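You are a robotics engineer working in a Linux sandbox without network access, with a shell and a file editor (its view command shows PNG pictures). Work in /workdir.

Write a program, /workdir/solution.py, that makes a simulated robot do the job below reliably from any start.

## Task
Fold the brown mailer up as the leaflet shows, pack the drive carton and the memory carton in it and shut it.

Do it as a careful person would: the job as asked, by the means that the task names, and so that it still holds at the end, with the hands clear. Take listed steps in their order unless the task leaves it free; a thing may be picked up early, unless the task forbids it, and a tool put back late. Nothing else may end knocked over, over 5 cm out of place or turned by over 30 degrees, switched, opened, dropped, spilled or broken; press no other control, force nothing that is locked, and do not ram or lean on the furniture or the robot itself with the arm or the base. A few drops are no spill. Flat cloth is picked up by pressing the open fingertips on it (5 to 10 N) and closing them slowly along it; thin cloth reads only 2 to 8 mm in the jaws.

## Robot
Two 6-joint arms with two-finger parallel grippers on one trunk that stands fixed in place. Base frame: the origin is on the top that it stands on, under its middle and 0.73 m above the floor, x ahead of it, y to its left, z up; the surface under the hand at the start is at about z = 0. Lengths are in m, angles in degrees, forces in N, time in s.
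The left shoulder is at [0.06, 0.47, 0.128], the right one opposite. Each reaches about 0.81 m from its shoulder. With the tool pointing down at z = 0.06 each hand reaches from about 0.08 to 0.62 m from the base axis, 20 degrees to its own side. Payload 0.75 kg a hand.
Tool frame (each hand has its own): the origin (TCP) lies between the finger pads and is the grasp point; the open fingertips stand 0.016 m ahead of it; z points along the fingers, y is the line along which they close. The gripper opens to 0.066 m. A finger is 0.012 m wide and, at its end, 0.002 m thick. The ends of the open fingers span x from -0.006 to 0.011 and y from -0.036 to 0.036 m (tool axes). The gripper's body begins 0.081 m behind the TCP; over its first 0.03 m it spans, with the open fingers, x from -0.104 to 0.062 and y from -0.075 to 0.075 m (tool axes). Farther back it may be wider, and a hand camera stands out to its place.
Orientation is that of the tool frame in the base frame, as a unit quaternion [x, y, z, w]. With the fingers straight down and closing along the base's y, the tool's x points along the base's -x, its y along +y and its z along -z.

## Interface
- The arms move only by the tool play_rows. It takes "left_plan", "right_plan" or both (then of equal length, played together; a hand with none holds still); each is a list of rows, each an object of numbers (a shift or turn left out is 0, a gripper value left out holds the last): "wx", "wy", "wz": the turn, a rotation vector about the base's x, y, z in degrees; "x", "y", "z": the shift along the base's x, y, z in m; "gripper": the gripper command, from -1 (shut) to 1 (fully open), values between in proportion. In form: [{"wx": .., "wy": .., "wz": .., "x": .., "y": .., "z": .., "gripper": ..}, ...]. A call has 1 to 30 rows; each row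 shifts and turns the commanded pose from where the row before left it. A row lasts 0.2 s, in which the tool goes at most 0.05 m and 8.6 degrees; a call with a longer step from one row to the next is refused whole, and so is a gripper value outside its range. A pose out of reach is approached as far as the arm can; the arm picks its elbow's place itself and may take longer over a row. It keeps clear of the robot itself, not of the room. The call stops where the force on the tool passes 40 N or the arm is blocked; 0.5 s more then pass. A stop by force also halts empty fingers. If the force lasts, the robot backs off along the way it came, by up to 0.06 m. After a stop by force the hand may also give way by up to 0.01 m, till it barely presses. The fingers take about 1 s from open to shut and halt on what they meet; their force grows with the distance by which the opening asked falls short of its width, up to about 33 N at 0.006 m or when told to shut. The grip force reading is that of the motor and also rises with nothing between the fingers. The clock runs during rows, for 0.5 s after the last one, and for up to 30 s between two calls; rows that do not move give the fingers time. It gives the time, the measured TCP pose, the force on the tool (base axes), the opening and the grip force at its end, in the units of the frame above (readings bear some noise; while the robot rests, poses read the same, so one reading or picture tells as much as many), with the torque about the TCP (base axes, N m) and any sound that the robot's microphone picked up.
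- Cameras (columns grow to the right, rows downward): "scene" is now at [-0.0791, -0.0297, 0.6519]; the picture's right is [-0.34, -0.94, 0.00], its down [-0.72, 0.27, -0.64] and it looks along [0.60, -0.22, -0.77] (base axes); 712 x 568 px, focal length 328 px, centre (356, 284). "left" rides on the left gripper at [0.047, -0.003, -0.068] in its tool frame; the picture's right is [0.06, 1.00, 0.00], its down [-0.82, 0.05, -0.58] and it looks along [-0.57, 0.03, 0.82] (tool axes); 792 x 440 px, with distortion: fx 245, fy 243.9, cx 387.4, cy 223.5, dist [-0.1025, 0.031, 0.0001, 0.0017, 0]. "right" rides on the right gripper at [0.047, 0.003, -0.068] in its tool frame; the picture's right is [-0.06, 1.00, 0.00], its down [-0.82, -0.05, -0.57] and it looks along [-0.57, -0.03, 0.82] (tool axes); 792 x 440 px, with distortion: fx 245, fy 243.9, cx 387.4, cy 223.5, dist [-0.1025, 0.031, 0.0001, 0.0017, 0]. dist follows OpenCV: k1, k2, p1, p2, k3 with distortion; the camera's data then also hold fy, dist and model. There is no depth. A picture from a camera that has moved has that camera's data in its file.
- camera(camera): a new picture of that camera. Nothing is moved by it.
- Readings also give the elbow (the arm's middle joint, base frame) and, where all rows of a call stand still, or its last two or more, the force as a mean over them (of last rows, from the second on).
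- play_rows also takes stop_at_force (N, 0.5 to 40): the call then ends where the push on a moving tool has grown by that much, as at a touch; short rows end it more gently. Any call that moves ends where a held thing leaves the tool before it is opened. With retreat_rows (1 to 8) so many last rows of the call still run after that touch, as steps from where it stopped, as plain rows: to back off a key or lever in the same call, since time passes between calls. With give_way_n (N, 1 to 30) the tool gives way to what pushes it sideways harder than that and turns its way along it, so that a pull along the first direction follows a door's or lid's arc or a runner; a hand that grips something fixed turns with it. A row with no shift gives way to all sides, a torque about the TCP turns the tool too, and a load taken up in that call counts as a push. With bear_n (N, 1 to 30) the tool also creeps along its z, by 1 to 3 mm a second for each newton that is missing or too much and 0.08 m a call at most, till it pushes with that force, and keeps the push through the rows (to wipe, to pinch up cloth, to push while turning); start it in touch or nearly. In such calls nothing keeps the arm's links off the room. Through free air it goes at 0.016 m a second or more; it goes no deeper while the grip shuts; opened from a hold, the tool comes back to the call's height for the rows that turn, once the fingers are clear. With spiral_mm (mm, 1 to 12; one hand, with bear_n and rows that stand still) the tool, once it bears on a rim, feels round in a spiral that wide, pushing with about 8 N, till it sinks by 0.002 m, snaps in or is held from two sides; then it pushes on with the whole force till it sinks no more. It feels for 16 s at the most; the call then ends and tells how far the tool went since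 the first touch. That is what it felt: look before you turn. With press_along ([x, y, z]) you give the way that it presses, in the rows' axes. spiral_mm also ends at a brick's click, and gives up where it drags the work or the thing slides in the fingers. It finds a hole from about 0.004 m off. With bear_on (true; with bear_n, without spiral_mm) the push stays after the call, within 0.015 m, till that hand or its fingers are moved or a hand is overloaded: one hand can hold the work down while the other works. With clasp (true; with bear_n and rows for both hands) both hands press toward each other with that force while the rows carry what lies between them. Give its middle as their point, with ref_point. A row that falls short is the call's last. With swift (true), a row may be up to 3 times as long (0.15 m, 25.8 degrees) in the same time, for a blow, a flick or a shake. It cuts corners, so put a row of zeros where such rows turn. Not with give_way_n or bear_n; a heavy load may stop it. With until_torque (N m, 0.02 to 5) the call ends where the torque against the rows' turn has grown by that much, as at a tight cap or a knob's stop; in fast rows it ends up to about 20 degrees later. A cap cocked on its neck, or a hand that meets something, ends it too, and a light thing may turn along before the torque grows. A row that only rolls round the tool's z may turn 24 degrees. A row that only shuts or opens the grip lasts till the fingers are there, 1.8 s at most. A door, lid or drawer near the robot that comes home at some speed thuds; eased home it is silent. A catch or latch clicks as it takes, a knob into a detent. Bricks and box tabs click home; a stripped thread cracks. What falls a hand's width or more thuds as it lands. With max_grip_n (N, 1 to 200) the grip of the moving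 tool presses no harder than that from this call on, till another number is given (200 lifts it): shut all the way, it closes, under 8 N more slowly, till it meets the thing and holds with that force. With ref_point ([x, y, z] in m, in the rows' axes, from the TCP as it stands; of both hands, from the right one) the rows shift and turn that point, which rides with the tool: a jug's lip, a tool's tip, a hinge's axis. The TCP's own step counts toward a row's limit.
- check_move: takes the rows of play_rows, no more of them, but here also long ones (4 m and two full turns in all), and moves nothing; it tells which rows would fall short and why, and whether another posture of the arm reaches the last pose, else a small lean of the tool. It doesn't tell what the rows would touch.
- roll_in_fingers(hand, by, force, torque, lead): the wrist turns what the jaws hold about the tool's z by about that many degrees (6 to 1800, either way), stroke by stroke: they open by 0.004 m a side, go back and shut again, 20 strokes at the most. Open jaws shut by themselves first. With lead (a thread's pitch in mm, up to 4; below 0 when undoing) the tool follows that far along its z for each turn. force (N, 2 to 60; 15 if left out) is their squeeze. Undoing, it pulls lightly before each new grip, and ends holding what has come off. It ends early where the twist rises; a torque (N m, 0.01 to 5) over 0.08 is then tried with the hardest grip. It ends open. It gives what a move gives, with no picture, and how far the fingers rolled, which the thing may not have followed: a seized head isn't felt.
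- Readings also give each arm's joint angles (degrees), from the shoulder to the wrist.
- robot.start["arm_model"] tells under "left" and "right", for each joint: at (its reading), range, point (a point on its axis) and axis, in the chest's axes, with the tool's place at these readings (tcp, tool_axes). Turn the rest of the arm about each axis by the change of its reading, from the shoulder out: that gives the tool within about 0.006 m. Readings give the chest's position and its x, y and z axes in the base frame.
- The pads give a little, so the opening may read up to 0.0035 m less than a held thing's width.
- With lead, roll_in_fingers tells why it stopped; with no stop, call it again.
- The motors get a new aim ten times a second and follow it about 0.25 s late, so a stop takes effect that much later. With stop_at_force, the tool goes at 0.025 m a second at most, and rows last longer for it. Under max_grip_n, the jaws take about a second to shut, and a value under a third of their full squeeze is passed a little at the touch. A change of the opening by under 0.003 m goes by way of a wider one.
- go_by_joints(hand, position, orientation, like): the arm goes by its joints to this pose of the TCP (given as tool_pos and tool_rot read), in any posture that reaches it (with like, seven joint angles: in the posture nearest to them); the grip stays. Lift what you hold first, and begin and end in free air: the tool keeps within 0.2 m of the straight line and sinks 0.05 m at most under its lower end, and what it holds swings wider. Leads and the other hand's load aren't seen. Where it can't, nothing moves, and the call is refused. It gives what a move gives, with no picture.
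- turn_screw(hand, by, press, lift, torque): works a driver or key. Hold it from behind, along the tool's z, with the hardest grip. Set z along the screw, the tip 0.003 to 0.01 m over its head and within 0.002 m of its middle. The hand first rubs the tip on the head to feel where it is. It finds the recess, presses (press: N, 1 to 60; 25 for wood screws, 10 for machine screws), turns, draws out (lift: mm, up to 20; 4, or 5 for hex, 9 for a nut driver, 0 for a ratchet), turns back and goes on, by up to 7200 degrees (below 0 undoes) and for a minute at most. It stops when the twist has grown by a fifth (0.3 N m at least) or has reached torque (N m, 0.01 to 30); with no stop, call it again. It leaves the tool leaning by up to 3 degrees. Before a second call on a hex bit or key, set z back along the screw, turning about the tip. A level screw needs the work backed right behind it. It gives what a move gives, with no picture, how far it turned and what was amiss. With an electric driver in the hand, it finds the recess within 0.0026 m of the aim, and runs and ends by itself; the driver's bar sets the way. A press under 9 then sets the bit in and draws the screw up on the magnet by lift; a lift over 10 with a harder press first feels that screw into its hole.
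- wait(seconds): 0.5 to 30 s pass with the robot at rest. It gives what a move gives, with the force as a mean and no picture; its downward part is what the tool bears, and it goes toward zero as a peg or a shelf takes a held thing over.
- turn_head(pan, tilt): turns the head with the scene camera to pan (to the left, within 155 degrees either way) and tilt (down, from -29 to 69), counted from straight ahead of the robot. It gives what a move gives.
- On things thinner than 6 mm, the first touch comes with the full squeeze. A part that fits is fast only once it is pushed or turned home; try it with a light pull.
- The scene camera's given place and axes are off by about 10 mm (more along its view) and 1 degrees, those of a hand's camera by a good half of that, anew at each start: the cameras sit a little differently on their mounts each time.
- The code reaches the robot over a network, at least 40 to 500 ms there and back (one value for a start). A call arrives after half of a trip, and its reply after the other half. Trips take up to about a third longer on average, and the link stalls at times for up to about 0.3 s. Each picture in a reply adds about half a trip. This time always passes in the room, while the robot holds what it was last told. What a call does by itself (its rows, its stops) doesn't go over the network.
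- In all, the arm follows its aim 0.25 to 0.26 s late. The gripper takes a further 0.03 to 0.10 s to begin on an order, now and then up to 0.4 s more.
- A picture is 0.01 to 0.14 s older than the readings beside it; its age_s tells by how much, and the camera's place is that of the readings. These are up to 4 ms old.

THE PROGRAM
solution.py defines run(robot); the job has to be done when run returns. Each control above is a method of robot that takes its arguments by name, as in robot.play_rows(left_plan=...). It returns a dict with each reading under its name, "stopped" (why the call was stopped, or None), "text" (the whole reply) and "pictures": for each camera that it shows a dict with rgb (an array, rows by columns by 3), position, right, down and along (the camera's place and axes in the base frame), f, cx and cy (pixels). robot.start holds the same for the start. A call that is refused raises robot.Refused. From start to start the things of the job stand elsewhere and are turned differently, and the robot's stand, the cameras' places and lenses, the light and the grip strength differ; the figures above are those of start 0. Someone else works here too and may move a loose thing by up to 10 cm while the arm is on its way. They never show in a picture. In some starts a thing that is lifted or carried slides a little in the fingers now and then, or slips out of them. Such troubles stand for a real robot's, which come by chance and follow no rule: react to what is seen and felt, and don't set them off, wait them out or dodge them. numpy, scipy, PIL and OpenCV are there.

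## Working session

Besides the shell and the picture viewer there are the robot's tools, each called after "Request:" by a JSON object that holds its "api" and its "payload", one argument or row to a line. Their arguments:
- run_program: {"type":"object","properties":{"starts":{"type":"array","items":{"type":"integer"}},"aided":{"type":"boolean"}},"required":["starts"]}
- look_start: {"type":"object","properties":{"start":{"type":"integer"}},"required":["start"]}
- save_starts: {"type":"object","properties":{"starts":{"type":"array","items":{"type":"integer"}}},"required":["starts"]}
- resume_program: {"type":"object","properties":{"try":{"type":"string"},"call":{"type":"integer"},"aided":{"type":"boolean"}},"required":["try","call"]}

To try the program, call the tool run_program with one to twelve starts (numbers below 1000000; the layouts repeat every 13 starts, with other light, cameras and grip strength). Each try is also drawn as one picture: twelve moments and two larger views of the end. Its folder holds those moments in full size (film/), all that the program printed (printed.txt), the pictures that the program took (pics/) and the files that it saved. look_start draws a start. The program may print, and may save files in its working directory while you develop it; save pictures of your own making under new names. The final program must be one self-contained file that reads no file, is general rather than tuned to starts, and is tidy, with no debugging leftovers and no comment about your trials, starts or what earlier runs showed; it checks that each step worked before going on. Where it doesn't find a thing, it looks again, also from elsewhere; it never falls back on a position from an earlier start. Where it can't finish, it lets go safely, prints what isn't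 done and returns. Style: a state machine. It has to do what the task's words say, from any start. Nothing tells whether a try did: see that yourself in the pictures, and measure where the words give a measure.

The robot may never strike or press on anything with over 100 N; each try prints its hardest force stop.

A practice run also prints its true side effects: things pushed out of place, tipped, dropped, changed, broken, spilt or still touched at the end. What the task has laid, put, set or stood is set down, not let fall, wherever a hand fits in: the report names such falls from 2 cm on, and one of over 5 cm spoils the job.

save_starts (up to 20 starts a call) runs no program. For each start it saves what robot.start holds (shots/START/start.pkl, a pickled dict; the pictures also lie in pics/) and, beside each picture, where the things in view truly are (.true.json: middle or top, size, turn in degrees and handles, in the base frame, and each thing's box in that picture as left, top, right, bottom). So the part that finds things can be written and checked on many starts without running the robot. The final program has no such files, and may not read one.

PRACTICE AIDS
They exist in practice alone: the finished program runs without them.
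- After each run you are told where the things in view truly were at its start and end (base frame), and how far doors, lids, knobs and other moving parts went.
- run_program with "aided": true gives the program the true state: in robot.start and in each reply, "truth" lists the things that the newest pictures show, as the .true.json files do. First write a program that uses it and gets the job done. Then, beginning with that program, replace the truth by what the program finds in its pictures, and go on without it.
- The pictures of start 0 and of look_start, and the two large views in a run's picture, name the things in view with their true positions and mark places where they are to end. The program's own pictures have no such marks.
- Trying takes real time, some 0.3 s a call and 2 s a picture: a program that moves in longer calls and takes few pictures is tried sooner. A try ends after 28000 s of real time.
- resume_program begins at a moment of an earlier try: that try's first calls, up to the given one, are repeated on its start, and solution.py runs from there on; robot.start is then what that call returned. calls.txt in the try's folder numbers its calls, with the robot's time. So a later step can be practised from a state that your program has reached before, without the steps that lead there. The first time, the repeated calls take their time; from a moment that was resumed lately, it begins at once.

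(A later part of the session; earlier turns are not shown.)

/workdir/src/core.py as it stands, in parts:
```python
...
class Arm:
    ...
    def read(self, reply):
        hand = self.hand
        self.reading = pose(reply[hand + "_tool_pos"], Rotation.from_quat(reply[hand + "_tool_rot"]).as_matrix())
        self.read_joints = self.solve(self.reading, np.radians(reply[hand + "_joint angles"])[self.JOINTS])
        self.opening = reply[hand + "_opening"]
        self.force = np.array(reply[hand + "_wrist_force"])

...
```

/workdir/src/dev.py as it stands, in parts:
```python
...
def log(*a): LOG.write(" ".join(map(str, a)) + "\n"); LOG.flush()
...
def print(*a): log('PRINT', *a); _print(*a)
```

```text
truly, at the end (base frame, m): brown mailer middle [0.22, 0.062, 0.002], turned 106.0 degrees; drive carton middle [0.316, -0.419, 0.013], turned 103.0 degrees; brown mailer inside top [0.216, 0.061, 0.003], turned 106.0 degrees; memory carton middle [0.218, -0.441, 0.013], turned 103.0 degrees; brown mailer right front ear middle [0.261, 0.188, 0.035], turned to 55.3 degrees (shut 90.0, open 0.0); brown mailer right inner wall middle [0.165, 0.253, 0.002], turned to -0.2 degrees (shut 90.0, open 0.0); brown mailer right wall top middle [0.174, 0.22, 0.002], turned to 0.4 degrees (shut 90.0, open 0.0); order tray middle [0.267, -0.43, 0.006], turned 103.0 degrees; brown mailer right outer wall middle [0.184, 0.187, 0.002], turned to 0.2 degrees (shut 90.0, open 0.0); brown mailer left inner wall middle [0.275, -0.13, 0.002], turned to -0.1 degrees (shut 90.0, open 0.0); brown mailer front wall middle [0.303, 0.086, 0.017], turned to 29.5 degrees (shut 90.0, open 0.0); brown mailer left wall top middle [0.265, -0.097, 0.002], turned to 0.7 degrees (shut 90.0, open 0.0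); brown mailer left outer wall middle [0.256, -0.063, 0.002], turned to 0.0 degrees (shut 90.0, open 0.0); brown mailer right back ear middle [0.101, 0.153, 0.002], turned to 0.5 degrees (shut 90.0, open 0.0); brown mailer left back ear middle [0.168, -0.079, 0.002], turned to 0.1 degrees (shut 90.0, open 0.0); brown mailer left front ear middle [0.335, -0.031, 0.016], turned to 0.1 degrees (shut 90.0, open 0.0)
truly, parts that move: brown mailer right inner wall turns from 90 (shut) to 0 (open) degrees: 0 at the start, -0.2 to 0 on the way, -0.2 at the end; brown mailer right wall top turns from 90 (shut) to 0 (open) degrees: 0 at the start, 0 to 1.4 on the way, 0.4 at the end; brown mailer right outer wall turns from 90 (shut) to 0 (open) degrees: -0 at the start, -0.1 to 0.8 on the way, 0.2 at the end; brown mailer right back ear turns from 90 (shut) to 0 (open) degrees: 0 at the start, 0 to 0.5 on the way, 0.5 at the end; brown mailer left inner wall turns from 90 (shut) to 0 (open) degrees: 0 at the start, -0.1 to 0 on the way, -0.1 at the end; brown mailer right front ear turns from 90 (shut) to 0 (open) degrees: -0 at the start, -0 to 84.6 on the way, 55.3 at the end; brown mailer left wall top turns from 90 (shut) to 0 (open) degrees: 0 at the start, 0 to 1.3 on the way, 0.7 at the end; brown mailer right lid wing turns from 90 (shut) to 0 (open) degrees: 0 at the start, 0 to 0.1 on the way, 0.1 at the end
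grip_front: the front wall is not gripped
grip_front: the front wall is not gripped
grip_front: the front wall is not gripped
grip_front: the front wall is not gripped
grip_front: the front wall is not gripped
Not done: back wall, right wall, left wall, drive carton, memory carton, lid

start 17: the program ran to its end; ended at 849 s after 371 calls; force stops 17, the hardest at 52 N; side effects: none; picture: runs/088_start17/film.png
truly, at the start (base frame, m): brown mailer middle [0.24, 0.087, 0.002], turned 93.0 degrees; drive carton middle [0.236, -0.3, 0.013], turned -154.0 degrees; brown mailer inside top [0.236, 0.087, 0.003], turned 93.0 degrees; memory carton middle [0.28, -0.39, 0.013], turned -154.0 degrees; brown mailer front wall middle [0.33, 0.092, 0.002], turned to 0.0 degrees (shut 90.0, open 0.0); brown mailer left front ear middle [0.336, -0.029, 0.002], turned to -0.0 degrees (shut 90.0, open 0.0); order tray middle [0.258, -0.345, 0.006], turned -154.0 degrees; brown mailer left outer wall middle [0.247, -0.043, 0.002], turned to -0.0 degrees (shut 90.0, open 0.0); brown mailer right front ear middle [0.322, 0.213, 0.002], turned to -0.0 degrees (shut 90.0, open 0.0); brown mailer left wall top middle [0.249, -0.077, 0.002], turned to 0.0 degrees (shut 90.0, open 0.0); brown mailer left inner wall middle [0.251, -0.112, 0.002], turned to 0.0 degrees (shut 90.0, open 0.0); brown mailer right outer wall middle [0.232, 0.217, 0.002], turned to -0.0 degrees (shut 90.0, open 0.0); brown mailer back wall middle [0.149, 0.082, 0.002], turned to -0.0 degrees (shut 90.0, open 0.0); brown mailer left back ear middle [0.158, -0.039, 0.002], turned to 0.0 degrees (shut 90.0, open 0.0); brown mailer right wall top middle [0.23, 0.252, 0.002],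 turned to 0.0 degrees (shut 90.0, open 0.0); brown mailer right back ear middle [0.144, 0.203, 0.002], turned to 0.0 degrees (shut 90.0, open 0.0)
truly, at the end (base frame, m): brown mailer middle [0.145, 0.088, 0.002], turned 71.0 degrees; drive carton middle [0.158, 0.121, 0.012], turned 162.0 degrees; memory carton middle [0.14, 0.053, 0.012], turned 162.0 degrees; brown mailer right wall top middle [0.176, 0.178, 0.065], turned to 78.8 degrees (shut 90.0, open 0.0); order tray middle [0.258, -0.345, 0.006], turned -154.0 degrees; brown mailer right front ear middle [0.21, 0.166, 0.035], turned to 89.8 degrees (shut 90.0, open 0.0); brown mailer right outer wall middle [0.177, 0.181, 0.033], turned to 89.6 degrees (shut 90.0, open 0.0); brown mailer right inner wall middle [0.174, 0.174, 0.035], turned to 100.4 degrees (shut 90.0, open 0.0); brown mailer right lid wing middle [0.165, 0.173, 0.041], turned to 89.0 degrees (shut 90.0, open 0.0); brown mailer right back ear middle [0.141, 0.189, 0.035], turned to 89.8 degrees (shut 90.0, open 0.0); brown mailer tuck flap middle [0.217, 0.063, 0.067], turned to -5.3 degrees (shut 90.0, open 0.0); brown mailer lid middle [0.136, 0.091, 0.064], turned to 96.7 degrees (shut 90.0, open 0.0); brown mailer front wall middle [0.204, 0.067, 0.033], turned to 83.1 degrees (shut 90.0, open 0.0); brown mailer back wall middle [0.085, 0.108, 0.033], turned to 83.2 degrees (shut 90.0, open 0.0); brown mailer left front ear middle [0.148, -0.014, 0.035], turned to 89.9 degrees (shut 90.0, open 0.0); brown mailer left wall top middle [0.113, -0.002, 0.065], turned to 80.2 degrees (shut 90.0, open 0.0)
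truly, parts that move: brown mailer front wall turns from 90 (shut) to 0 (open) degrees: 0 at the start, -0.5 to 91.5 on the way, 83.1 at the end; brown mailer left front ear turns from 90 (shut) to 0 (open) degrees: -0 at the start, -16.5 to 164.2 on the way, 89.9 at the end; brown mailer left outer wall turns from 90 (shut) to 0 (open) degrees: -0 at the start, -0.5 to 90.4 on the way, 89.6 at the end; brown mailer right front ear turns from 90 (shut) to 0 (open) degrees: -0 at the start, -0 to 159.9 on the way, 89.8 at the end; brown mailer left wall top turns from 90 (shut) to 0 (open) degrees: 0 at the start, 0 to 97.7 on the way, 80.2 at the end; brown mailer left inner wall turns from 90 (shut) to 0 (open) degrees: 0 at the start, -0.1 to 109.8 on the way, 99 at the end; brown mailer right outer wall turns from 90 (shut) to 0 (open) degrees: -0 at the start, -5.9 to 90.4 on the way, 89.6 at the end; brown mailer back wall turns from 90 (shut) to 0 (open) degrees: -0 at the start, -0.1 to 134.7 on the way, 83.2 at the end
shut_lid: the lid does not stay shut
take_wall: a hand does not get where it should: stopped in row 8 (right hand): the force on the tool passed its limit at 42 N
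take_wall: a hand does not get where it should: stopped in row 8 (right hand): the force on the tool passed its limit at 43 N
take_wall: a hand does not get where it should: stopped in row 8 (right hand): the force on the tool passed its limit at 42 N
take_wall: a hand does not get where it should: stopped in row 8 (right hand): the force on the tool passed its limit at 46 N
take_wall: a hand does not get where it should: stopped in row 3 (right hand): the force on the tool passed its limit at 50 N
Not done: lid

start 18: the program ran to its end; ended at 706 s after 362 calls; force stops 0; side effects: none; picture: runs/088_start18/film.png
truly, at the start (base frame, m): brown mailer middle [0.293, 0.042, 0.002], turned 109.0 degrees; drive carton middle [0.312, -0.38, 0.013], turned 166.0 degrees; brown mailer inside top [0.289, 0.041, 0.003], turned 109.0 degrees; memory carton middle [0.288, -0.477, 0.013], turned 166.0 degrees; brown mailer left outer wall middle [0.334, -0.081, 0.002], turned to -0.0 degrees (shut 90.0, open 0.0); brown mailer back wall middle [0.207, 0.013, 0.002], turned to -0.0 degrees (shut 90.0, open 0.0); brown mailer left back ear middle [0.247, -0.101, 0.002], turned to 0.0 degrees (shut 90.0, open 0.0); brown mailer left wall top middle [0.345, -0.114, 0.002], turned to 0.0 degrees (shut 90.0, open 0.0); brown mailer front wall middle [0.378, 0.071, 0.002], turned to 0.0 degrees (shut 90.0, open 0.0); brown mailer left front ear middle [0.416, -0.044, 0.002], turned to -0.0 degrees (shut 90.0, open 0.0); brown mailer left inner wall middle [0.356, -0.146, 0.002], turned to 0.0 degrees (shut 90.0, open 0.0); brown mailer left lid wing middle [0.157, -0.12, 0.002], turned to 0.0 degrees (shut 90.0, open 0.0); brown mailer lid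 middle [0.122, -0.015, 0.002], turned to -0.0 degrees (shut 90.0, open 0.0); order tray middle [0.3, -0.429, 0.006], turned 166.0 degrees; brown mailer right outer wall middle [0.251, 0.166, 0.002], turned to -0.0 degrees (shut 90.0, open 0.0); brown mailer right back ear middle [0.169, 0.129, 0.002], turned to 0.0 degrees (shut 90.0, open 0.0)
truly, at the end (base frame, m): brown mailer middle [0.227, 0.016, 0.002], turned 83.0 degrees; drive carton middle [0.23, 0.047, 0.012], turned 174.0 degrees; brown mailer inside top [0.223, 0.016, 0.003], turned 83.0 degrees; memory carton middle [0.224, -0.018, 0.012], turned 174.0 degrees; brown mailer right wall top middle [0.239, 0.11, 0.065], turned to 79.1 degrees (shut 90.0, open 0.0); brown mailer right outer wall middle [0.24, 0.113, 0.033], turned to 89.6 degrees (shut 90.0, open 0.0); brown mailer right front ear middle [0.276, 0.105, 0.035], turned to 89.8 degrees (shut 90.0, open 0.0); brown mailer right inner wall middle [0.239, 0.106, 0.035], turned to 100.1 degrees (shut 90.0, open 0.0); brown mailer right lid wing middle [0.231, 0.103, 0.039], turned to 89.0 degrees (shut 90.0, open 0.0); brown mailer right back ear middle [0.204, 0.114, 0.034], turned to 89.5 degrees (shut 90.0, open 0.0); order tray middle [0.3, -0.429, 0.006], turned 166.0 degrees; brown mailer left wall top middle [0.215, -0.079, 0.065], turned to 79.2 degrees (shut 90.0, open 0.0); brown mailer left front ear middle [0.252, -0.083, 0.035], turned to 89.8 degrees (shut 90.0, open 0.0); brown mailer left outer wall middle [0.215, -0.082, 0.033], turned to 89.6 degrees (shut 90.0, open 0.0); brown mailer left inner wall middle [0.216, -0.075, 0.035], turned to 100.0 degrees (shut 90.0, open 0.0); brown mailer left lid wing middle [0.209, -0.07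, 0.039], turned to 89.0 degrees (shut 90.0, open 0.0)
truly, parts that move: brown mailer left outer wall turns from 90 (shut) to 0 (open) degrees: -0 at the start, -0.7 to 90.5 on the way, 89.6 at the end; brown mailer back wall turns from 90 (shut) to 0 (open) degrees: -0 at the start, -0.1 to 131 on the way, 84.8 at the end; brown mailer left back ear turns from 90 (shut) to 0 (open) degrees: 0 at the start, 0 to 150.1 on the way, 89.5 at the end; brown mailer left wall top turns from 90 (shut) to 0 (open) degrees: 0 at the start, 0 to 82.3 on the way, 79.2 at the end; brown mailer front wall turns from 90 (shut) to 0 (open) degrees: 0 at the start, -0.1 to 86.5 on the way, 83.1 at the end; brown mailer left front ear turns from 90 (shut) to 0 (open) degrees: -0 at the start, -17.1 to 156.3 on the way, 89.8 at the end; brown mailer left inner wall turns from 90 (shut) to 0 (open) degrees: 0 at the start, 0 to 112.9 on the way, 100 at the end; brown mailer left lid wing turns from 90 (shut) to 0 (open) degrees: 0 at the start, -0.4 to 94 on the way, 89 at the end
press_tabs: the tabs of the right wall do not click
The mailer is folded, packed and shut.

start 20: the program ran to its end; ended at 798 s after 411 calls; force stops 17, the hardest at 55 N; side effects: none; picture: runs/088_start20/film.png
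truly, at the start (base frame, m): brown mailer middle [0.337, 0.013, 0.002], turned 102.0 degrees; drive carton middle [0.238, -0.361, 0.013], turned -138.0 degrees; brown mailer inside top [0.333, 0.012, 0.003], turned 102.0 degrees; memory carton middle [0.305, -0.435, 0.013], turned -138.0 degrees; order tray middle [0.271, -0.398, 0.006], turned -138.0 degrees; brown mailer left inner wall middle [0.377, -0.182, 0.002], turned to 0.0 degrees (shut 90.0, open 0.0); brown mailer right inner wall middle [0.297, 0.208, 0.002], turned to 0.0 degrees (shut 90.0, open 0.0); brown mailer left wall top middle [0.37, -0.149, 0.002], turned to 0.0 degrees (shut 90.0, open 0.0); brown mailer right wall top middle [0.304, 0.175, 0.002], turned to 0.0 degrees (shut 90.0, open 0.0); brown mailer right front ear middle [0.4, 0.15, 0.002], turned to -0.0 degrees (shut 90.0, open 0.0); brown mailer left back ear middle [0.274, -0.124, 0.002], turned to 0.0 degrees (shut 90.0, open 0.0); brown mailer left outer wall middle [0.363, -0.114, 0.002], turned to -0.0 degrees (shut 90.0, open 0.0); brown mailer right outer wall middle [0.311, 0.14, 0.002], turned to -0.0 degrees (shut 90.0, open 0.0); brown mailer left lid wing middle [0.182, -0.131, 0.002], turned to 0.0 degrees (shut 90.0, open 0.0)
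truly, at the end (base frame, m): brown mailer middle [0.147, 0.079, 0.002], turned 61.0 degrees; drive carton middle [0.168, 0.105, 0.012], turned 152.0 degrees; memory carton middle [0.139, 0.043, 0.012], turned 152.0 degrees; brown mailer right wall top middle [0.194, 0.162, 0.065], turned to 80.0 degrees (shut 90.0, open 0.0); order tray middle [0.265, -0.391, 0.006], turned -138.0 degrees; brown mailer right front ear middle [0.226, 0.144, 0.035], turned to 89.6 degrees (shut 90.0, open 0.0); brown mailer right outer wall middle [0.196, 0.165, 0.033], turned to 89.6 degrees (shut 90.0, open 0.0); brown mailer right lid wing middle [0.183, 0.159, 0.041], turned to 89.0 degrees (shut 90.0, open 0.0); brown mailer right inner wall middle [0.192, 0.158, 0.035], turned to 99.2 degrees (shut 90.0, open 0.0); brown mailer right back ear middle [0.162, 0.179, 0.035], turned to 89.6 degrees (shut 90.0, open 0.0); brown mailer lid middle [0.14, 0.083, 0.064], turned to 96.5 degrees (shut 90.0, open 0.0); brown mailer tuck flap middle [0.214, 0.041, 0.067], turned to -5.3 degrees (shut 90.0, open 0.0); brown mailer front wall middle [0.202, 0.048, 0.033], turned to 83.3 degrees (shut 90.0, open 0.0); brown mailer back wall middle [0.093, 0.109, 0.033], turned to 83.3 degrees (shut 90.0, open 0.0); brown mailer left front ear middle [0.133, -0.022, 0.035], turned to 89.9 degrees (shut 90.0, open 0.0); brown mailer left wall top middle [0.101, -0.005, 0.065], turned to 82.1 degrees (shut 90.0, open 0.0)
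truly, parts that move: brown mailer left inner wall turns from 90 (shut) to 0 (open) degrees: 0 at the start, -0.1 to 100.9 on the way, 97.2 at the end; brown mailer right inner wall turns from 90 (shut) to 0 (open) degrees: 0 at the start, 0 to 104.9 on the way, 99.2 at the end; brown mailer left wall top turns from 90 (shut) to 0 (open) degrees: 0 at the start, 0 to 98.6 on the way, 82.1 at the end; brown mailer right wall top turns from 90 (shut) to 0 (open) degrees: 0 at the start, 0 to 89.1 on the way, 80 at the end; brown mailer right front ear turns from 90 (shut) to 0 (open) degrees: -0 at the start, -0 to 154.2 on the way, 89.6 at the end; brown mailer left back ear turns from 90 (shut) to 0 (open) degrees: 0 at the start, 0 to 139 on the way, 89.9 at the end; brown mailer left outer wall turns from 90 (shut) to 0 (open) degrees: -0 at the start, -0.2 to 90.4 on the way, 89.6 at the end; brown mailer right outer wall turns from 90 (shut) to 0 (open) degrees: -0 at the start, -2.8 to 90.4 on the way, 89.6 at the end
stow: the drive carton does not lie in the box
shut_lid: the lid does not stay shut
take_wall: a hand does not get where it should: stopped in row 8 (right hand): the force on the tool passed its limit at 40 N
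take_wall: a hand does not get where it should: stopped in row 8 (right hand): the force on the tool passed its limit at 42 N
take_wall: a hand does not get where it should: stopped in row 8 (right hand): the force on the tool passed its limit at 41 N
take_wall: a hand does not get where it should: stopped in row 8 (right hand): the force on the tool passed its limit at 43 N
take_wall: a hand does not get where it should: stopped in row 3 (right hand): the force on the tool passed its limit at 45 N
Not done: lid

start 22: the program ran to its end; ended at 672 s after 302 calls; force stops 0; side effects: none; picture: runs/088_start22/film.png
truly, at the start (base frame, m): brown mailer middle [0.237, 0.065, 0.002], turned 115.0 degrees; drive carton middle [0.278, -0.294, 0.013], turned 156.0 degrees; brown mailer inside top [0.233, 0.064, 0.003], turned 115.0 degrees; memory carton middle [0.237, -0.386, 0.013], turned 156.0 degrees; brown mailer left outer wall middle [0.291, -0.053, 0.002], turned to -0.0 degrees (shut 90.0, open 0.0); brown mailer left wall top middle [0.305, -0.085, 0.002], turned to 0.0 degrees (shut 90.0, open 0.0); brown mailer left front ear middle [0.368, -0.008, 0.002], turned to -0.0 degrees (shut 90.0, open 0.0); brown mailer left inner wall middle [0.32, -0.116, 0.002], turned to 0.0 degrees (shut 90.0, open 0.0); brown mailer left back ear middle [0.206, -0.082, 0.002], turned to 0.0 degrees (shut 90.0, open 0.0); brown mailer front wall middle [0.319, 0.103, 0.002], turned to 0.0 degrees (shut 90.0, open 0.0); brown mailer back wall middle [0.154, 0.028, 0.002], turned to -0.0 degrees (shut 90.0, open 0.0); order tray middle [0.257, -0.34, 0.006], turned 156.0 degrees; brown mailer left lid wing middle [0.119, -0.11, 0.002],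 turned to 0.0 degrees (shut 90.0, open 0.0); brown mailer lid middle [0.073, -0.01, 0.002], turned to -0.0 degrees (shut 90.0, open 0.0); brown mailer right outer wall middle [0.182, 0.183, 0.002], turned to -0.0 degrees (shut 90.0, open 0.0); brown mailer right front ear middle [0.267, 0.213, 0.002], turned to -0.0 degrees (shut 90.0, open 0.0)
truly, at the end (base frame, m): brown mailer middle [0.221, 0.008, 0.002], turned 85.0 degrees; drive carton middle [0.226, 0.042, 0.012], turned 176.0 degrees; brown mailer inside top [0.217, 0.008, 0.003], turned 85.0 degrees; memory carton middle [0.226, -0.027, 0.012], turned 177.0 degrees; order tray middle [0.257, -0.34, 0.006], turned 156.0 degrees; brown mailer right wall top middle [0.228, 0.103, 0.065], turned to 80.3 degrees (shut 90.0, open 0.0); brown mailer right lid wing middle [0.232, 0.095, 0.058], turned to 88.6 degrees (shut 90.0, open 0.0); brown mailer right front ear middle [0.265, 0.1, 0.035], turned to 89.7 degrees (shut 90.0, open 0.0); brown mailer right outer wall middle [0.229, 0.106, 0.033], turned to 89.6 degrees (shut 90.0, open 0.0); brown mailer left wall top middle [0.213, -0.087, 0.065], turned to 81.1 degrees (shut 90.0, open 0.0); brown mailer right inner wall middle [0.228, 0.099, 0.035], turned to 99.0 degrees (shut 90.0, open 0.0); brown mailer left lid wing middle [0.218, -0.08, 0.058], turned to 88.6 degrees (shut 90.0, open 0.0); brown mailer right back ear middle [0.196, 0.105, 0.031], turned to 89.5 degrees (shut 90.0, open 0.0); brown mailer left front ear middle [0.249, -0.09, 0.035], turned to 89.9 degrees (shut 90.0, open 0.0); brown mailer left outer wall middle [0.213, -0.09, 0.033], turned to 89.6 degrees (shut 90.0, open 0.0); brown mailer left inner wall middle [0.213, -0.083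, 0.035], turned to 98.2 degrees (shut 90.0, open 0.0)
truly, parts that move: brown mailer left outer wall turns from 90 (shut) to 0 (open) degrees: -0 at the start, -0.3 to 90.4 on the way, 89.6 at the end; brown mailer left wall top turns from 90 (shut) to 0 (open) degrees: 0 at the start, 0 to 98.8 on the way, 81.1 at the end; brown mailer left front ear turns from 90 (shut) to 0 (open) degrees: -0 at the start, -20 to 165 on the way, 89.9 at the end; brown mailer left inner wall turns from 90 (shut) to 0 (open) degrees: 0 at the start, 0 to 110.3 on the way, 98.2 at the end; brown mailer left back ear turns from 90 (shut) to 0 (open) degrees: 0 at the start, 0 to 149.8 on the way, 89.5 at the end; brown mailer front wall turns from 90 (shut) to 0 (open) degrees: 0 at the start, 0 to 90.7 on the way, 83.4 at the end; brown mailer back wall turns from 90 (shut) to 0 (open) degrees: -0 at the start, -0.1 to 131.6 on the way, 91.2 at the end; brown mailer left lid wing turns from 90 (shut) to 0 (open) degrees: 0 at the start, 0 to 92 on the way, 88.6 at the end
The mailer is folded, packed and shut.

start 24: the program ran to its end; ended at 615 s after 315 calls; force stops 0; side effects: none; picture: runs/088_start24/film.png
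truly, at the start (base frame, m): brown mailer middle [0.255, 0.075, 0.002], turned 70.0 degrees; drive carton middle [0.23, -0.284, 0.013], turned -150.0 degrees; brown mailer inside top [0.251, 0.076, 0.003], turned 70.0 degrees; memory carton middle [0.28, -0.371, 0.013], turned -150.0 degrees; brown mailer front wall middle [0.34, 0.044, 0.002], turned to 0.0 degrees (shut 90.0, open 0.0); brown mailer left front ear middle [0.297, -0.07, 0.002], turned to -0.0 degrees (shut 90.0, open 0.0); brown mailer right front ear middle [0.381, 0.158, 0.002], turned to -0.0 degrees (shut 90.0, open 0.0); order tray middle [0.255, -0.328, 0.006], turned -150.0 degrees; brown mailer left outer wall middle [0.21, -0.047, 0.002], turned to -0.0 degrees (shut 90.0, open 0.0); brown mailer right outer wall middle [0.3, 0.197, 0.002], turned to -0.0 degrees (shut 90.0, open 0.0); brown mailer back wall middle [0.17, 0.106, 0.002], turned to -0.0 degrees (shut 90.0, open 0.0); brown mailer left wall top middle [0.198, -0.08, 0.002], turned to 0.0 degrees (shut 90.0, open 0.0); brown mailer right wall top middle [0.312, 0.23, 0.002], turned to 0.0 degrees (shut 90.0, open 0.0); brown mailer left inner wall middle [0.186, -0.112, 0.002], turned to 0.0 degrees (shut 90.0, open 0.0); brown mailer left back ear middle [0.129, -0.008, 0.002], turned to 0.0 degrees (shut 90.0, open 0.0); brown mailer right inner wall middle [0.324, 0.262, 0.002], turned to 0.0 degrees (shut 90.0, open 0.0)
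truly, at the end (base frame, m): brown mailer middle [0.231, 0.015, 0.002], turned 78.0 degrees; brown mailer inside top [0.227, 0.015, 0.003], turned 78.0 degrees; order tray middle [0.255, -0.328, 0.006], turned -150.0 degrees; brown mailer right wall top middle [0.25, 0.108, 0.065], turned to 79.5 degrees (shut 90.0, open 0.0); brown mailer right outer wall middle [0.251, 0.111, 0.033], turned to 89.6 degrees (shut 90.0, open 0.0); brown mailer right inner wall middle [0.249, 0.104, 0.035], turned to 99.8 degrees (shut 90.0, open 0.0); brown mailer right lid wing middle [0.248, 0.1, 0.039], turned to 89.0 degrees (shut 90.0, open 0.0); brown mailer right back ear middle [0.219, 0.114, 0.031], turned to 89.5 degrees (shut 90.0, open 0.0); brown mailer right front ear middle [0.286, 0.1, 0.035], turned to 89.9 degrees (shut 90.0, open 0.0); brown mailer left wall top middle [0.211, -0.079, 0.065], turned to 80.3 degrees (shut 90.0, open 0.0); brown mailer left front ear middle [0.247, -0.086, 0.035], turned to 89.9 degrees (shut 90.0, open 0.0); brown mailer left outer wall middle [0.21, -0.082, 0.033], turned to 89.6 degrees (shut 90.0, open 0.0); brown mailer left inner wall middle [0.212, -0.075, 0.035], turned to 98.9 degrees (shut 90.0, open 0.0); brown mailer left lid wing middle [0.212, -0.071, 0.039], turned to 89.0 degrees (shut 90.0, open 0.0); brown mailer left back ear middle [0.18, -0.072, 0.031], turned to 89.5 degrees (shut 90.0, open 0.0); brown mailer lid middle [0.23, 0.015, 0.062], turned to 91.5 degrees (shut 90.0, open 0.0)
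truly, parts that move: brown mailer front wall turns from 90 (shut) to 0 (open) degrees: 0 at the start, 0 to 89.4 on the way, 83.1 at the end; brown mailer left front ear turns from 90 (shut) to 0 (open) degrees: -0 at the start, -22.9 to 163.8 on the way, 89.9 at the end; brown mailer right front ear turns from 90 (shut) to 0 (open) degrees: -0 at the start, -0 to 155.5 on the way, 89.9 at the end; brown mailer left outer wall turns from 90 (shut) to 0 (open) degrees: -0 at the start, -0.2 to 90.4 on the way, 89.6 at the end; brown mailer right outer wall turns from 90 (shut) to 0 (open) degrees: -0 at the start, -5.9 to 90.5 on the way, 89.6 at the end; brown mailer back wall turns from 90 (shut) to 0 (open) degrees: -0 at the start, -0.1 to 131.7 on the way, 90.8 at the end; brown mailer left wall top turns from 90 (shut) to 0 (open) degrees: 0 at the start, 0 to 99.5 on the way, 80.3 at the end; brown mailer right wall top turns from 90 (shut) to 0 (open) degrees: 0 at the start, 0 to 88.6 on the way, 79.5 at the end
The mailer is folded, packed and shut.

start 25: the program ran to its end; ended at 554 s after 238 calls; force stops 3, the hardest at 44 N; side effects: mailer left side is still touched; mailer left inner is still touched; picture: runs/088_start25/film.png
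truly, at the start (base frame, m): brown mailer middle [0.215, 0.014, 0.002], turned 103.0 degrees; drive carton middle [0.262, -0.32, 0.013], turned 93.0 degrees; brown mailer inside top [0.211, 0.013, 0.003], turned 103.0 degrees; memory carton middle [0.162, -0.324, 0.013], turned 93.0 degrees; order tray middle [0.212, -0.322, 0.006], turned 93.0 degrees; brown mailer left inner wall middle [0.261, -0.179, 0.002], turned to 0.0 degrees (shut 90.0, open 0.0); brown mailer left wall top middle [0.253, -0.146, 0.002], turned to 0.0 degrees (shut 90.0, open 0.0); brown mailer left outer wall middle [0.245, -0.112, 0.002], turned to -0.0 degrees (shut 90.0, open 0.0); brown mailer left back ear middle [0.156, -0.124, 0.002], turned to 0.0 degrees (shut 90.0, open 0.0); brown mailer left front ear middle [0.33, -0.083, 0.002], turned to -0.0 degrees (shut 90.0, open 0.0); brown mailer left lid wing middle [0.065, -0.134, 0.002], turned to 0.0 degrees (shut 90.0, open 0.0); brown mailer right front ear middle [0.274, 0.153, 0.002], turned to -0.0 degrees (shut 90.0, open 0.0); brown mailer right inner wall middle [0.17, 0.208, 0.002], turned to 0.0 degrees (shut 90.0, open 0.0)
truly, at the end (base frame, m): brown mailer middle [0.258, -0.218, 0.183], turned 129.0 degrees; drive carton middle [0.271, -0.349, 0.013], turned 87.0 degrees; brown mailer inside top [0.255, -0.22, 0.181], turned 129.0 degrees; brown mailer left inner wall middle [0.276, -0.294, 0.223], turned to 83.8 degrees (shut 90.0, open 0.0); brown mailer left outer wall middle [0.306, -0.308, 0.206], turned to 87.6 degrees (shut 90.0, open 0.0); brown mailer left wall top middle [0.288, -0.321, 0.232], turned to 37.8 degrees (shut 90.0, open 0.0); brown mailer left back ear middle [0.275, -0.327, 0.183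], turned to 88.7 degrees (shut 90.0, open 0.0); brown mailer left front ear middle [0.326, -0.286, 0.238], turned to 88.7 degrees (shut 90.0, open 0.0); brown mailer back wall middle [0.203, -0.263, 0.162], turned to 72.6 degrees (shut 90.0, open 0.0); brown mailer front wall middle [0.285, -0.197, 0.249], turned to 72.5 degrees (shut 90.0, open 0.0); brown mailer left lid wing middle [0.214, -0.396, 0.21], turned to 0.5 degrees (shut 90.0, open 0.0); brown mailer lid middle [0.145, -0.31, 0.21], turned to -0.0 degrees (shut 90.0, open 0.0); brown mailer right front ear middle [0.204, -0.136, 0.239], turned to 82.5 degrees (shut 90.0, open 0.0); brown mailer right back ear middle [0.152, -0.177, 0.183], turned to 81.6 degrees (shut 90.0, open 0.0); brown mailer right inner wall middle [0.155, -0.16, 0.235], turned to 68.1 degrees (shut 90.0, open 0.0); brown mailer right outer wall middle [0.172, -0.136, 0.202], turned to 50.6 degrees (shut 90.0, open 0.0)
truly, parts that move: brown mailer left inner wall turns from 90 (shut) to 0 (open) degrees: 0 at the start, 0 to 122.1 on the way, 83.8 at the end; brown mailer left wall top turns from 90 (shut) to 0 (open) degrees: 0 at the start, 0 to 66.5 on the way, 37.8 at the end; brown mailer left outer wall turns from 90 (shut) to 0 (open) degrees: -0 at the start, -3.7 to 90.4 on the way, 87.6 at the end; brown mailer left back ear turns from 90 (shut) to 0 (open) degrees: 0 at the start, 0 to 148.7 on the way, 88.7 at the end; brown mailer left front ear turns from 90 (shut) to 0 (open) degrees: -0 at the start, -4.9 to 166.2 on the way, 88.7 at the end; brown mailer left lid wing turns from 90 (shut) to 0 (open) degrees: 0 at the start, 0 to 1.4 on the way, 0.5 at the end; brown mailer right front ear turns from 90 (shut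) to 0 (open) degrees: -0 at the start, -0 to 158.1 on the way, 82.5 at the end; brown mailer right inner wall turns from 90 (shut) to 0 (open) degrees: 0 at the start, 0 to 116.5 on the way, 68.1 at the end
roll_inner: a hand does not get where it should: stopped in row 2 (right hand): the force on the tool passed its limit at 40 N
press_tabs: the tabs of the left wall do not click
recover: the mailer is not seen
recover: the mailer is not seen
recover: the mailer is not seen
recover: the mailer is not seen
Not done: drive carton, memory carton, lid

start 29: the program ran to its end; ended at 510 s after 225 calls; force stops 14, the hardest at 56 N; side effects: mailer on the floor; picture: runs/088_start29/film.png
truly, at the start (base frame, m): brown mailer middle [0.349, 0.031, 0.002], turned 109.0 degrees; drive carton middle [0.272, -0.437, 0.013], turned 27.0 degrees; brown mailer inside top [0.345, 0.029, 0.003], turned 109.0 degrees; memory carton middle [0.228, -0.347, 0.013], turned 27.0 degrees; brown mailer back wall middle [0.263, 0.002, 0.002], turned to -0.0 degrees (shut 90.0, open 0.0); brown mailer left back ear middle [0.303, -0.113, 0.002], turned to 0.0 degrees (shut 90.0, open 0.0); brown mailer lid middle [0.179, -0.027, 0.002], turned to -0.0 degrees (shut 90.0, open 0.0); brown mailer right back ear middle [0.226, 0.117, 0.002], turned to 0.0 degrees (shut 90.0, open 0.0); brown mailer left outer wall middle [0.39, -0.092, 0.002], turned to -0.0 degrees (shut 90.0, open 0.0); order tray middle [0.25, -0.392, 0.006], turned 27.0 degrees; brown mailer right outer wall middle [0.307, 0.154, 0.002], turned to -0.0 degrees (shut 90.0, open 0.0); brown mailer front wall middle [0.434, 0.06, 0.002], turned to 0.0 degrees (shut 90.0, open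 0.0); brown mailer left lid wing middle [0.213, -0.131, 0.002], turned to 0.0 degrees (shut 90.0, open 0.0); brown mailer right lid wing middle [0.143, 0.078, 0.002], turned to 0.0 degrees (shut 90.0, open 0.0); brown mailer left wall top middle [0.402, -0.126, 0.002], turned to 0.0 degrees (shut 90.0, open 0.0); brown mailer right wall top middle [0.296, 0.187, 0.002], turned to 0.0 degrees (shut 90.0, open 0.0)
truly, at the end (base frame, m): brown mailer middle [0.905, 0.148, -0.688], turned 74.0 degrees; drive carton middle [0.272, -0.445, 0.013], turned 28.0 degrees; memory carton middle [0.225, -0.356, 0.013], turned 28.0 degrees; order tray middle [0.249, -0.401, 0.006], turned 29.0 degrees
truly, parts that move: brown mailer back wall turns from 90 (shut) to 0 (open) degrees: -0 at the start, -0.1 to 93.4 on the way, 69.3 at the end; brown mailer left back ear turns from 90 (shut) to 0 (open) degrees: 0 at the start, -1.1 to 149.3 on the way, 80.2 at the end; brown mailer lid turns from 90 (shut) to 0 (open) degrees: -0 at the start, -0.1 to 19.8 on the way, 10.7 at the end; brown mailer right back ear turns from 90 (shut) to 0 (open) degrees: 0 at the start, 0 to 4.5 on the way, 1.1 at the end; brown mailer left outer wall turns from 90 (shut) to 0 (open) degrees: -0 at the start, -2.4 to 90.8 on the way, 52 at the end; brown mailer right outer wall turns from 90 (shut) to 0 (open) degrees: -0 at the start, -3.1 to 2.1 on the way, 2.1 at the end; brown mailer front wall turns from 90 (shut) to 0 (open) degrees: 0 at the start, 0 to 90.8 on the way, 33.7 at the end; brown mailer left lid wing turns from 90 (shut) to 0 (open) degrees: 0 at the start, -3.2 to 32.9 on the way, 2 at the end
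grip_front: the front wall is not gripped
grip_front: the front wall is not gripped
roll_inner: a hand does not get where it should: stopped in row 8 (right hand): the held thing left the tool; the commanded pose is now the measured one
roll_inner: a hand does not get where it should: stopped in row 3 (right hand): the force on the tool passed its limit at 48 N
recover: a hand does not get where it should: stopped in row 3 (right hand): the force on the tool passed its limit at 44 N
recover: a hand does not get where it should: stopped in row 3 (right hand): the force on the tool passed its limit at 51 N
recover: a hand does not get where it should: stopped in row 3 (right hand): the force on the tool passed its limit at 40 N
Not done: right wall, left wall, drive carton, memory carton, lid
```

```bash
cd /workdir; for s in 13 14 17 18 20 22 24; do echo "--- $s"; grep -E "(look|mv) (shut_lid|fold_flap\+1[89])" runs/088_start$s/log.txt | grep -vE "mv shut_lid\+(6|9|11|12) " | sed -E 's/^[0-9]+ (mv |look )//; s/  */ /g; s/\[ /[/g; s/ e\[[^]]*\]//g' | cut -c1-130; done
```

```text
--- 13
fold_flap+18 L[46 79 95] F[-12 6 -3] o4.0/34 R[-34 0 86] F[-3 -1 7] o0.0
fold_flap+19 fit 1.06 (232 16 y-19.1 t0 l0 r0) err [-2 0 -1] [-1 1 -4] Lid=58/52 Flap=99/100
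shut_lid+3 L[51 79 71] F[-12 8 2] o4.4/33 R[-28 1 81] F[-2 0 12] o0.0
shut_lid+5 L[56 78 72] F[14 2 -1] o10.6/0 R[-31 1 79] F[-4 -3 12] o0.0
shut_lid+7 R[-28 4 77] F[-4 1 15] o0.0
shut_lid+8 fit 1.12 (231 17 y-18.2 t0 l0 r0) err [-9 1 0] [0 0 -6] B=86/89 Lid=79/75 Flap=92/100
shut_lid+10 L[45 52 83] F[1 0 25] o0.1
shut_lid+13 fit 1.20 (236 16 y-15.1 t0 l0 r0) err [-3 1 0] [0 0 -3]
--- 14
fold_flap+18 L[46 77 96] F[-12 6 0] o5.5/23 R[-35 -1 86] F[-5 3 8] o0.2
fold_flap+19 fit 1.22 (230 12 y-17.3 t0 l0 r0) err [1 0 0] [0 0 0] Lid=57/55 Flap=99/100
shut_lid+3 L[49 77 70] F[-13 7 1] o5.6/23 R[-32 -1 82] F[-4 0 10] o0.2
shut_lid+5 L[55 75 72] F[14 0 -1] o10.0/0 R[-34 0 80] F[-6 1 13] o0.2
shut_lid+7 R[-29 2 78] F[-4 5 16] o0.2
shut_lid+8 fit 1.18 (230 13 y-13.1 t0 l0 r0) err [-7 0 0] [0 0 -1] B=85/89 Lid=80/69 Flap=90/100
shut_lid+10 L[44 54 83] F[1 0 27] o0.0
shut_lid+13 fit 1.29 (231 12 y-12.4 t0 l0 r0) err [-5 0 0] [0 0 0]
--- 17
fold_flap+18 L[48 81 90] F[-13 7 -1] o4.4/33 R[-36 -1 84] F[-3 -1 8] o0.2
fold_flap+19 fit 1.29 (227 11 y-15.4 t0 l0 r0) err [3 0 -3] [-2 2 -1] Lid=62/56 Flap=93/100
shut_lid+3 L[57 76 84] F[-16 14 13] o8.7/34 R[-32 2 83] F[-4 4 14] o0.2
shut_lid+5 L[61 78 71] F[16 -3 -4] o9.8/0 R[-33 0 79] F[-5 -4 14] o0.2
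shut_lid+7 R[-31 1 73] F[-4 0 13] o0.2
shut_lid+8 fit 1.29 (226 11 y-9.9 t0 l0 r0) err [1 -3 0] [0 0 -1] Lid=82/67 Flap=?/100
shut_lid+10 L[43 56 71] F[7 -3 18] o0.0
shut_lid+13 fit 1.29 (227 14 y-9.2 t0 l0 r0) err [2 0 0] [0 0 0]
--- 18
fold_flap+18 L[41 82 93] F[-13 4 0] o4.4/32 R[-32 0 89] F[-5 1 8] o0.1
fold_flap+19 fit 1.19 (227 10 y-16.7 t0 l0 r0) err [-3 0 -1] [-1 1 -5] Lid=62/56 Flap=98/100
shut_lid+3 L[48 83 72] F[-14 8 2] o4.9/32 R[-26 1 85] F[-2 2 12] o0.1
shut_lid+5 L[54 82 71] F[12 3 0] o9.8/1 R[-28 1 81] F[-6 -1 17] o0.1
shut_lid+7 R[-25 2 77] F[-3 2 15] o0.1
shut_lid+8 fit 1.17 (224 13 y-13.0 t0 l0 r0) err [-9 -2 0] [0 0 -6] B=85/87 Lid=84/74 Flap=89/100
shut_lid+10 L[44 57 67] F[6 -1 16] o0.0
shut_lid+13 fit 1.36 (232 12 y-8.1 t0 l0 r0) err [-2 -2 0] [0 0 -1]
--- 20
fold_flap+18 L[46 80 90] F[-10 5 0] o4.7/30 R[-33 -2 87] F[-5 2 11] o0.0
fold_flap+19 fit 1.13 (223 14 y-17.8 t0 l0 r0) err [-1 0 -3] [-2 2 -5] Lid=64/56 Flap=90/100
fold_flap+18 L[43 81 89] F[16 -4 -2] o6.3/30 R[-32 -3 88] F[-3 7 5] o0.0
fold_flap+19 fit 1.14 (216 17 y-15.8 t0 l0 r0) err [-2 0 -3] [-2 2 -6] F=87/84 Lid=63/56 Flap=94/100
shut_lid+3 L[52 78 73] F[-13 10 2] o9.4/31 R[-26 -2 82] F[-2 -1 14] o0.0
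shut_lid+5 L[58 79 69] F[15 1 -4] o9.2/0 R[-27 -2 77] F[-2 -1 12] o0.0
shut_lid+7 R[-27 -2 74] F[-3 7 12] o0.0
shut_lid+8 fit 1.07 (208 16 y-11.6 t0 l0 r0) err [-6 0 0] [0 0 -6] F=83/84 Lid=82/74 Flap=54/55
shut_lid+10 L[44 56 72] F[-1 0 17] o0.4
shut_lid+13 fit 1.33 (216 16 y-6.1 t0 l0 r0) err [1 1 0] [0 0 0]
--- 22
fold_flap+18 L[44 79 89] F[-10 6 0] o5.6/21 R[-36 1 86] F[-4 -2 8] o0.0
fold_flap+19 fit 1.23 (224 7 y-15.3 t0 l0 r0) err [2 -3 -2] [-1 1 -2] Lid=64/55 Flap=90/100
shut_lid+3 L[50 77 67] F[-11 7 3] o7.6/21 R[-30 1 80] F[-3 0 10] o0.0
shut_lid+5 L[55 77 70] F[15 -2 -1] o9.1/0 R[-31 1 79] F[-3 -4 7] o0.0
shut_lid+7 R[-28 2 74] F[-2 -1 12] o0.0
shut_lid+8 fit 1.17 (215 6 y-9.0 t0 l0 r0) err [-4 -3 0] [0 0 -4] Lid=83/76 Flap=47/55
shut_lid+10 L[44 58 74] F[2 -1 16] o0.0
shut_lid+13 fit 0.90 (218 6 y-6.7 t0 l0 r0) err [-1 -3 0] [0 0 -1]
--- 24
fold_flap+18 L[49 76 102] F[-11 4 -2] o6.0/20 R[-34 0 87] F[-3 -1 7] o0.0
fold_flap+19 fit 1.22 (233 7 y-17.4 t0 l0 r0) err [0 0 0] [0 0 0] Lid=50/56 Flap=101/100
shut_lid+3 L[53 76 74] F[-9 4 0] o6.0/20 R[-33 1 81] F[-6 2 13] o0.0
shut_lid+5 L[59 77 73] F[14 -1 -5] o10.1/0 R[-34 2 81] F[-6 0 17] o0.0
shut_lid+7 R[-30 4 81] F[-5 2 21] o0.0
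shut_lid+8 fit 1.10 (238 12 y-14.0 t0 l0 r0) err [-1 1 0] [0 0 -2] Lid=64/78 Flap=97/100
shut_lid+10 L[42 59 68] F[4 -2 14] o0.0
shut_lid+13 fit 1.36 (239 10 y-12.3 t0 l0 r0) err [0 0 0] [0 0 0]
```

```bash
cd /workdir; python3 - <<'E'
import cv2, glob, numpy as np, pickle
T=[]
for s in (13,14,17,18,20,22,24):
    d='/workdir/runs/088_start%d'%s
    n=[int(l.split()[0]) for l in open(d+'/log.txt') if 'look shut_lid+13' in l][0]
    fs=sorted(glob.glob(d+'/pics/*scene.png')); k=sum(1 for l in open(d+'/calls.txt').read().split('\n')[:n+1] if 'camera' in l and 'scene' in l)
    ls=[l for l in open(d+'/calls.txt')]
    T.append((s,n,k,len(fs)))
print(T); print(open('/workdir/runs/088_start22/calls.txt').read()[-400:])
E
cat dev/lk.py; ls runs/088_start22/film
```

```text
[(13, 327, 0, 57), (14, 341, 0, 77), (17, 292, 0, 66), (18, 362, 0, 57), (20, 332, 0, 73), (22, 302, 0, 50), (24, 315, 0, 58)]
 s play_rows
285 631.5 s play_rows
286 632.8 s play_rows
287 637.7 s play_rows
288 640.6 s play_rows
289 641.0 s camera
290 644.4 s play_rows
291 647.3 s play_rows
292 649.2 s play_rows
293 650.6 s play_rows
294 651.0 s camera
295 659.7 s play_rows
296 660.9 s play_rows
297 661.9 s play_rows
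298 663.0 s play_rows
299 665.9 s play_rows
300 667.8 s play_rows
301 671.3 s play_rows
302 671.7 s camera

"""replays a look offline: lk.py run_dir call"""
import sys; sys.path.insert(0,'/workdir/dev')
from vt import *
def get(run,n):
    d=pickle.load(open(sorted(glob.glob('/workdir/runs/%s*/look_%03d.pkl'%(run,n)))[0],'rb')); R=sorted(glob.glob('/workdir/runs/%s*'%run))[0]
    cams=[int(l.split()[0]) for l in open(R+'/calls.txt') if 'camera' in l]; fs=sorted(f for f in glob.glob(R+'/pics/*.png') if '/000_' not in f)
    if 'cameras' in d: fs=fs[len(fs)-len(cams):] if len(fs)>len(cams) else fs
    k=len(d.get('cameras',[])) or 1+len(d['hands']); ck=sorted(glob.glob(R+'/ck_*.pkl'),key=lambda f:int(f.split('_')[-1][:-4])); n0=int(ck[0].split('_')[-1][:-4]); cams=[c for c in cams if c>n0]
    i=cams.index(n); fs=fs[len(fs)-len(cams):]; views=[S.View(load(f)) for f in fs[i-k+1:i+1]]
    for j,v in enumerate(views):
        if 'cameras' in d: v.camera=d['cameras'][j]
        elif j==0: v.camera=v.given@d['errors']['scene']
        else:
            h=d['hands'][j-1]; a=S.Arm.__new__(S.Arm); a.__dict__.update(pickle.load(open(ck[-1],'rb'))[2][h]); v.camera=a.chain(d['joints'][h]+a.offset)[0]@d['mounts'][h]@d['errors'][h]
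    return d,views
if __name__=='__main__':
    d,views=get(sys.argv[1],int(sys.argv[2])); T={**d['shape'],**{k:v for k,v in d['true'].items() if k in S.CREASES}}
    print(d['where'],'fit',S.agreement(views,d['shape']),'true',S.agreement(views,T))
    for name,angles in (d['scan'] or {}).items():
        for v in views: print(name,[(a,int(S.evidence([v],{**d["shape"],name:a},2))) for a in angles])
    mont([draw(v,s,1.2) for s in (d['shape'],T) for v in views],len(views))
00_0s.png
01_79s.png
02_114s.png
03_206s.png
04_273s.png
05_398s.png
06_433s.png
07_501s.png
08_521s.png
09_592s.png
10_641s.png
11_672s.png
```

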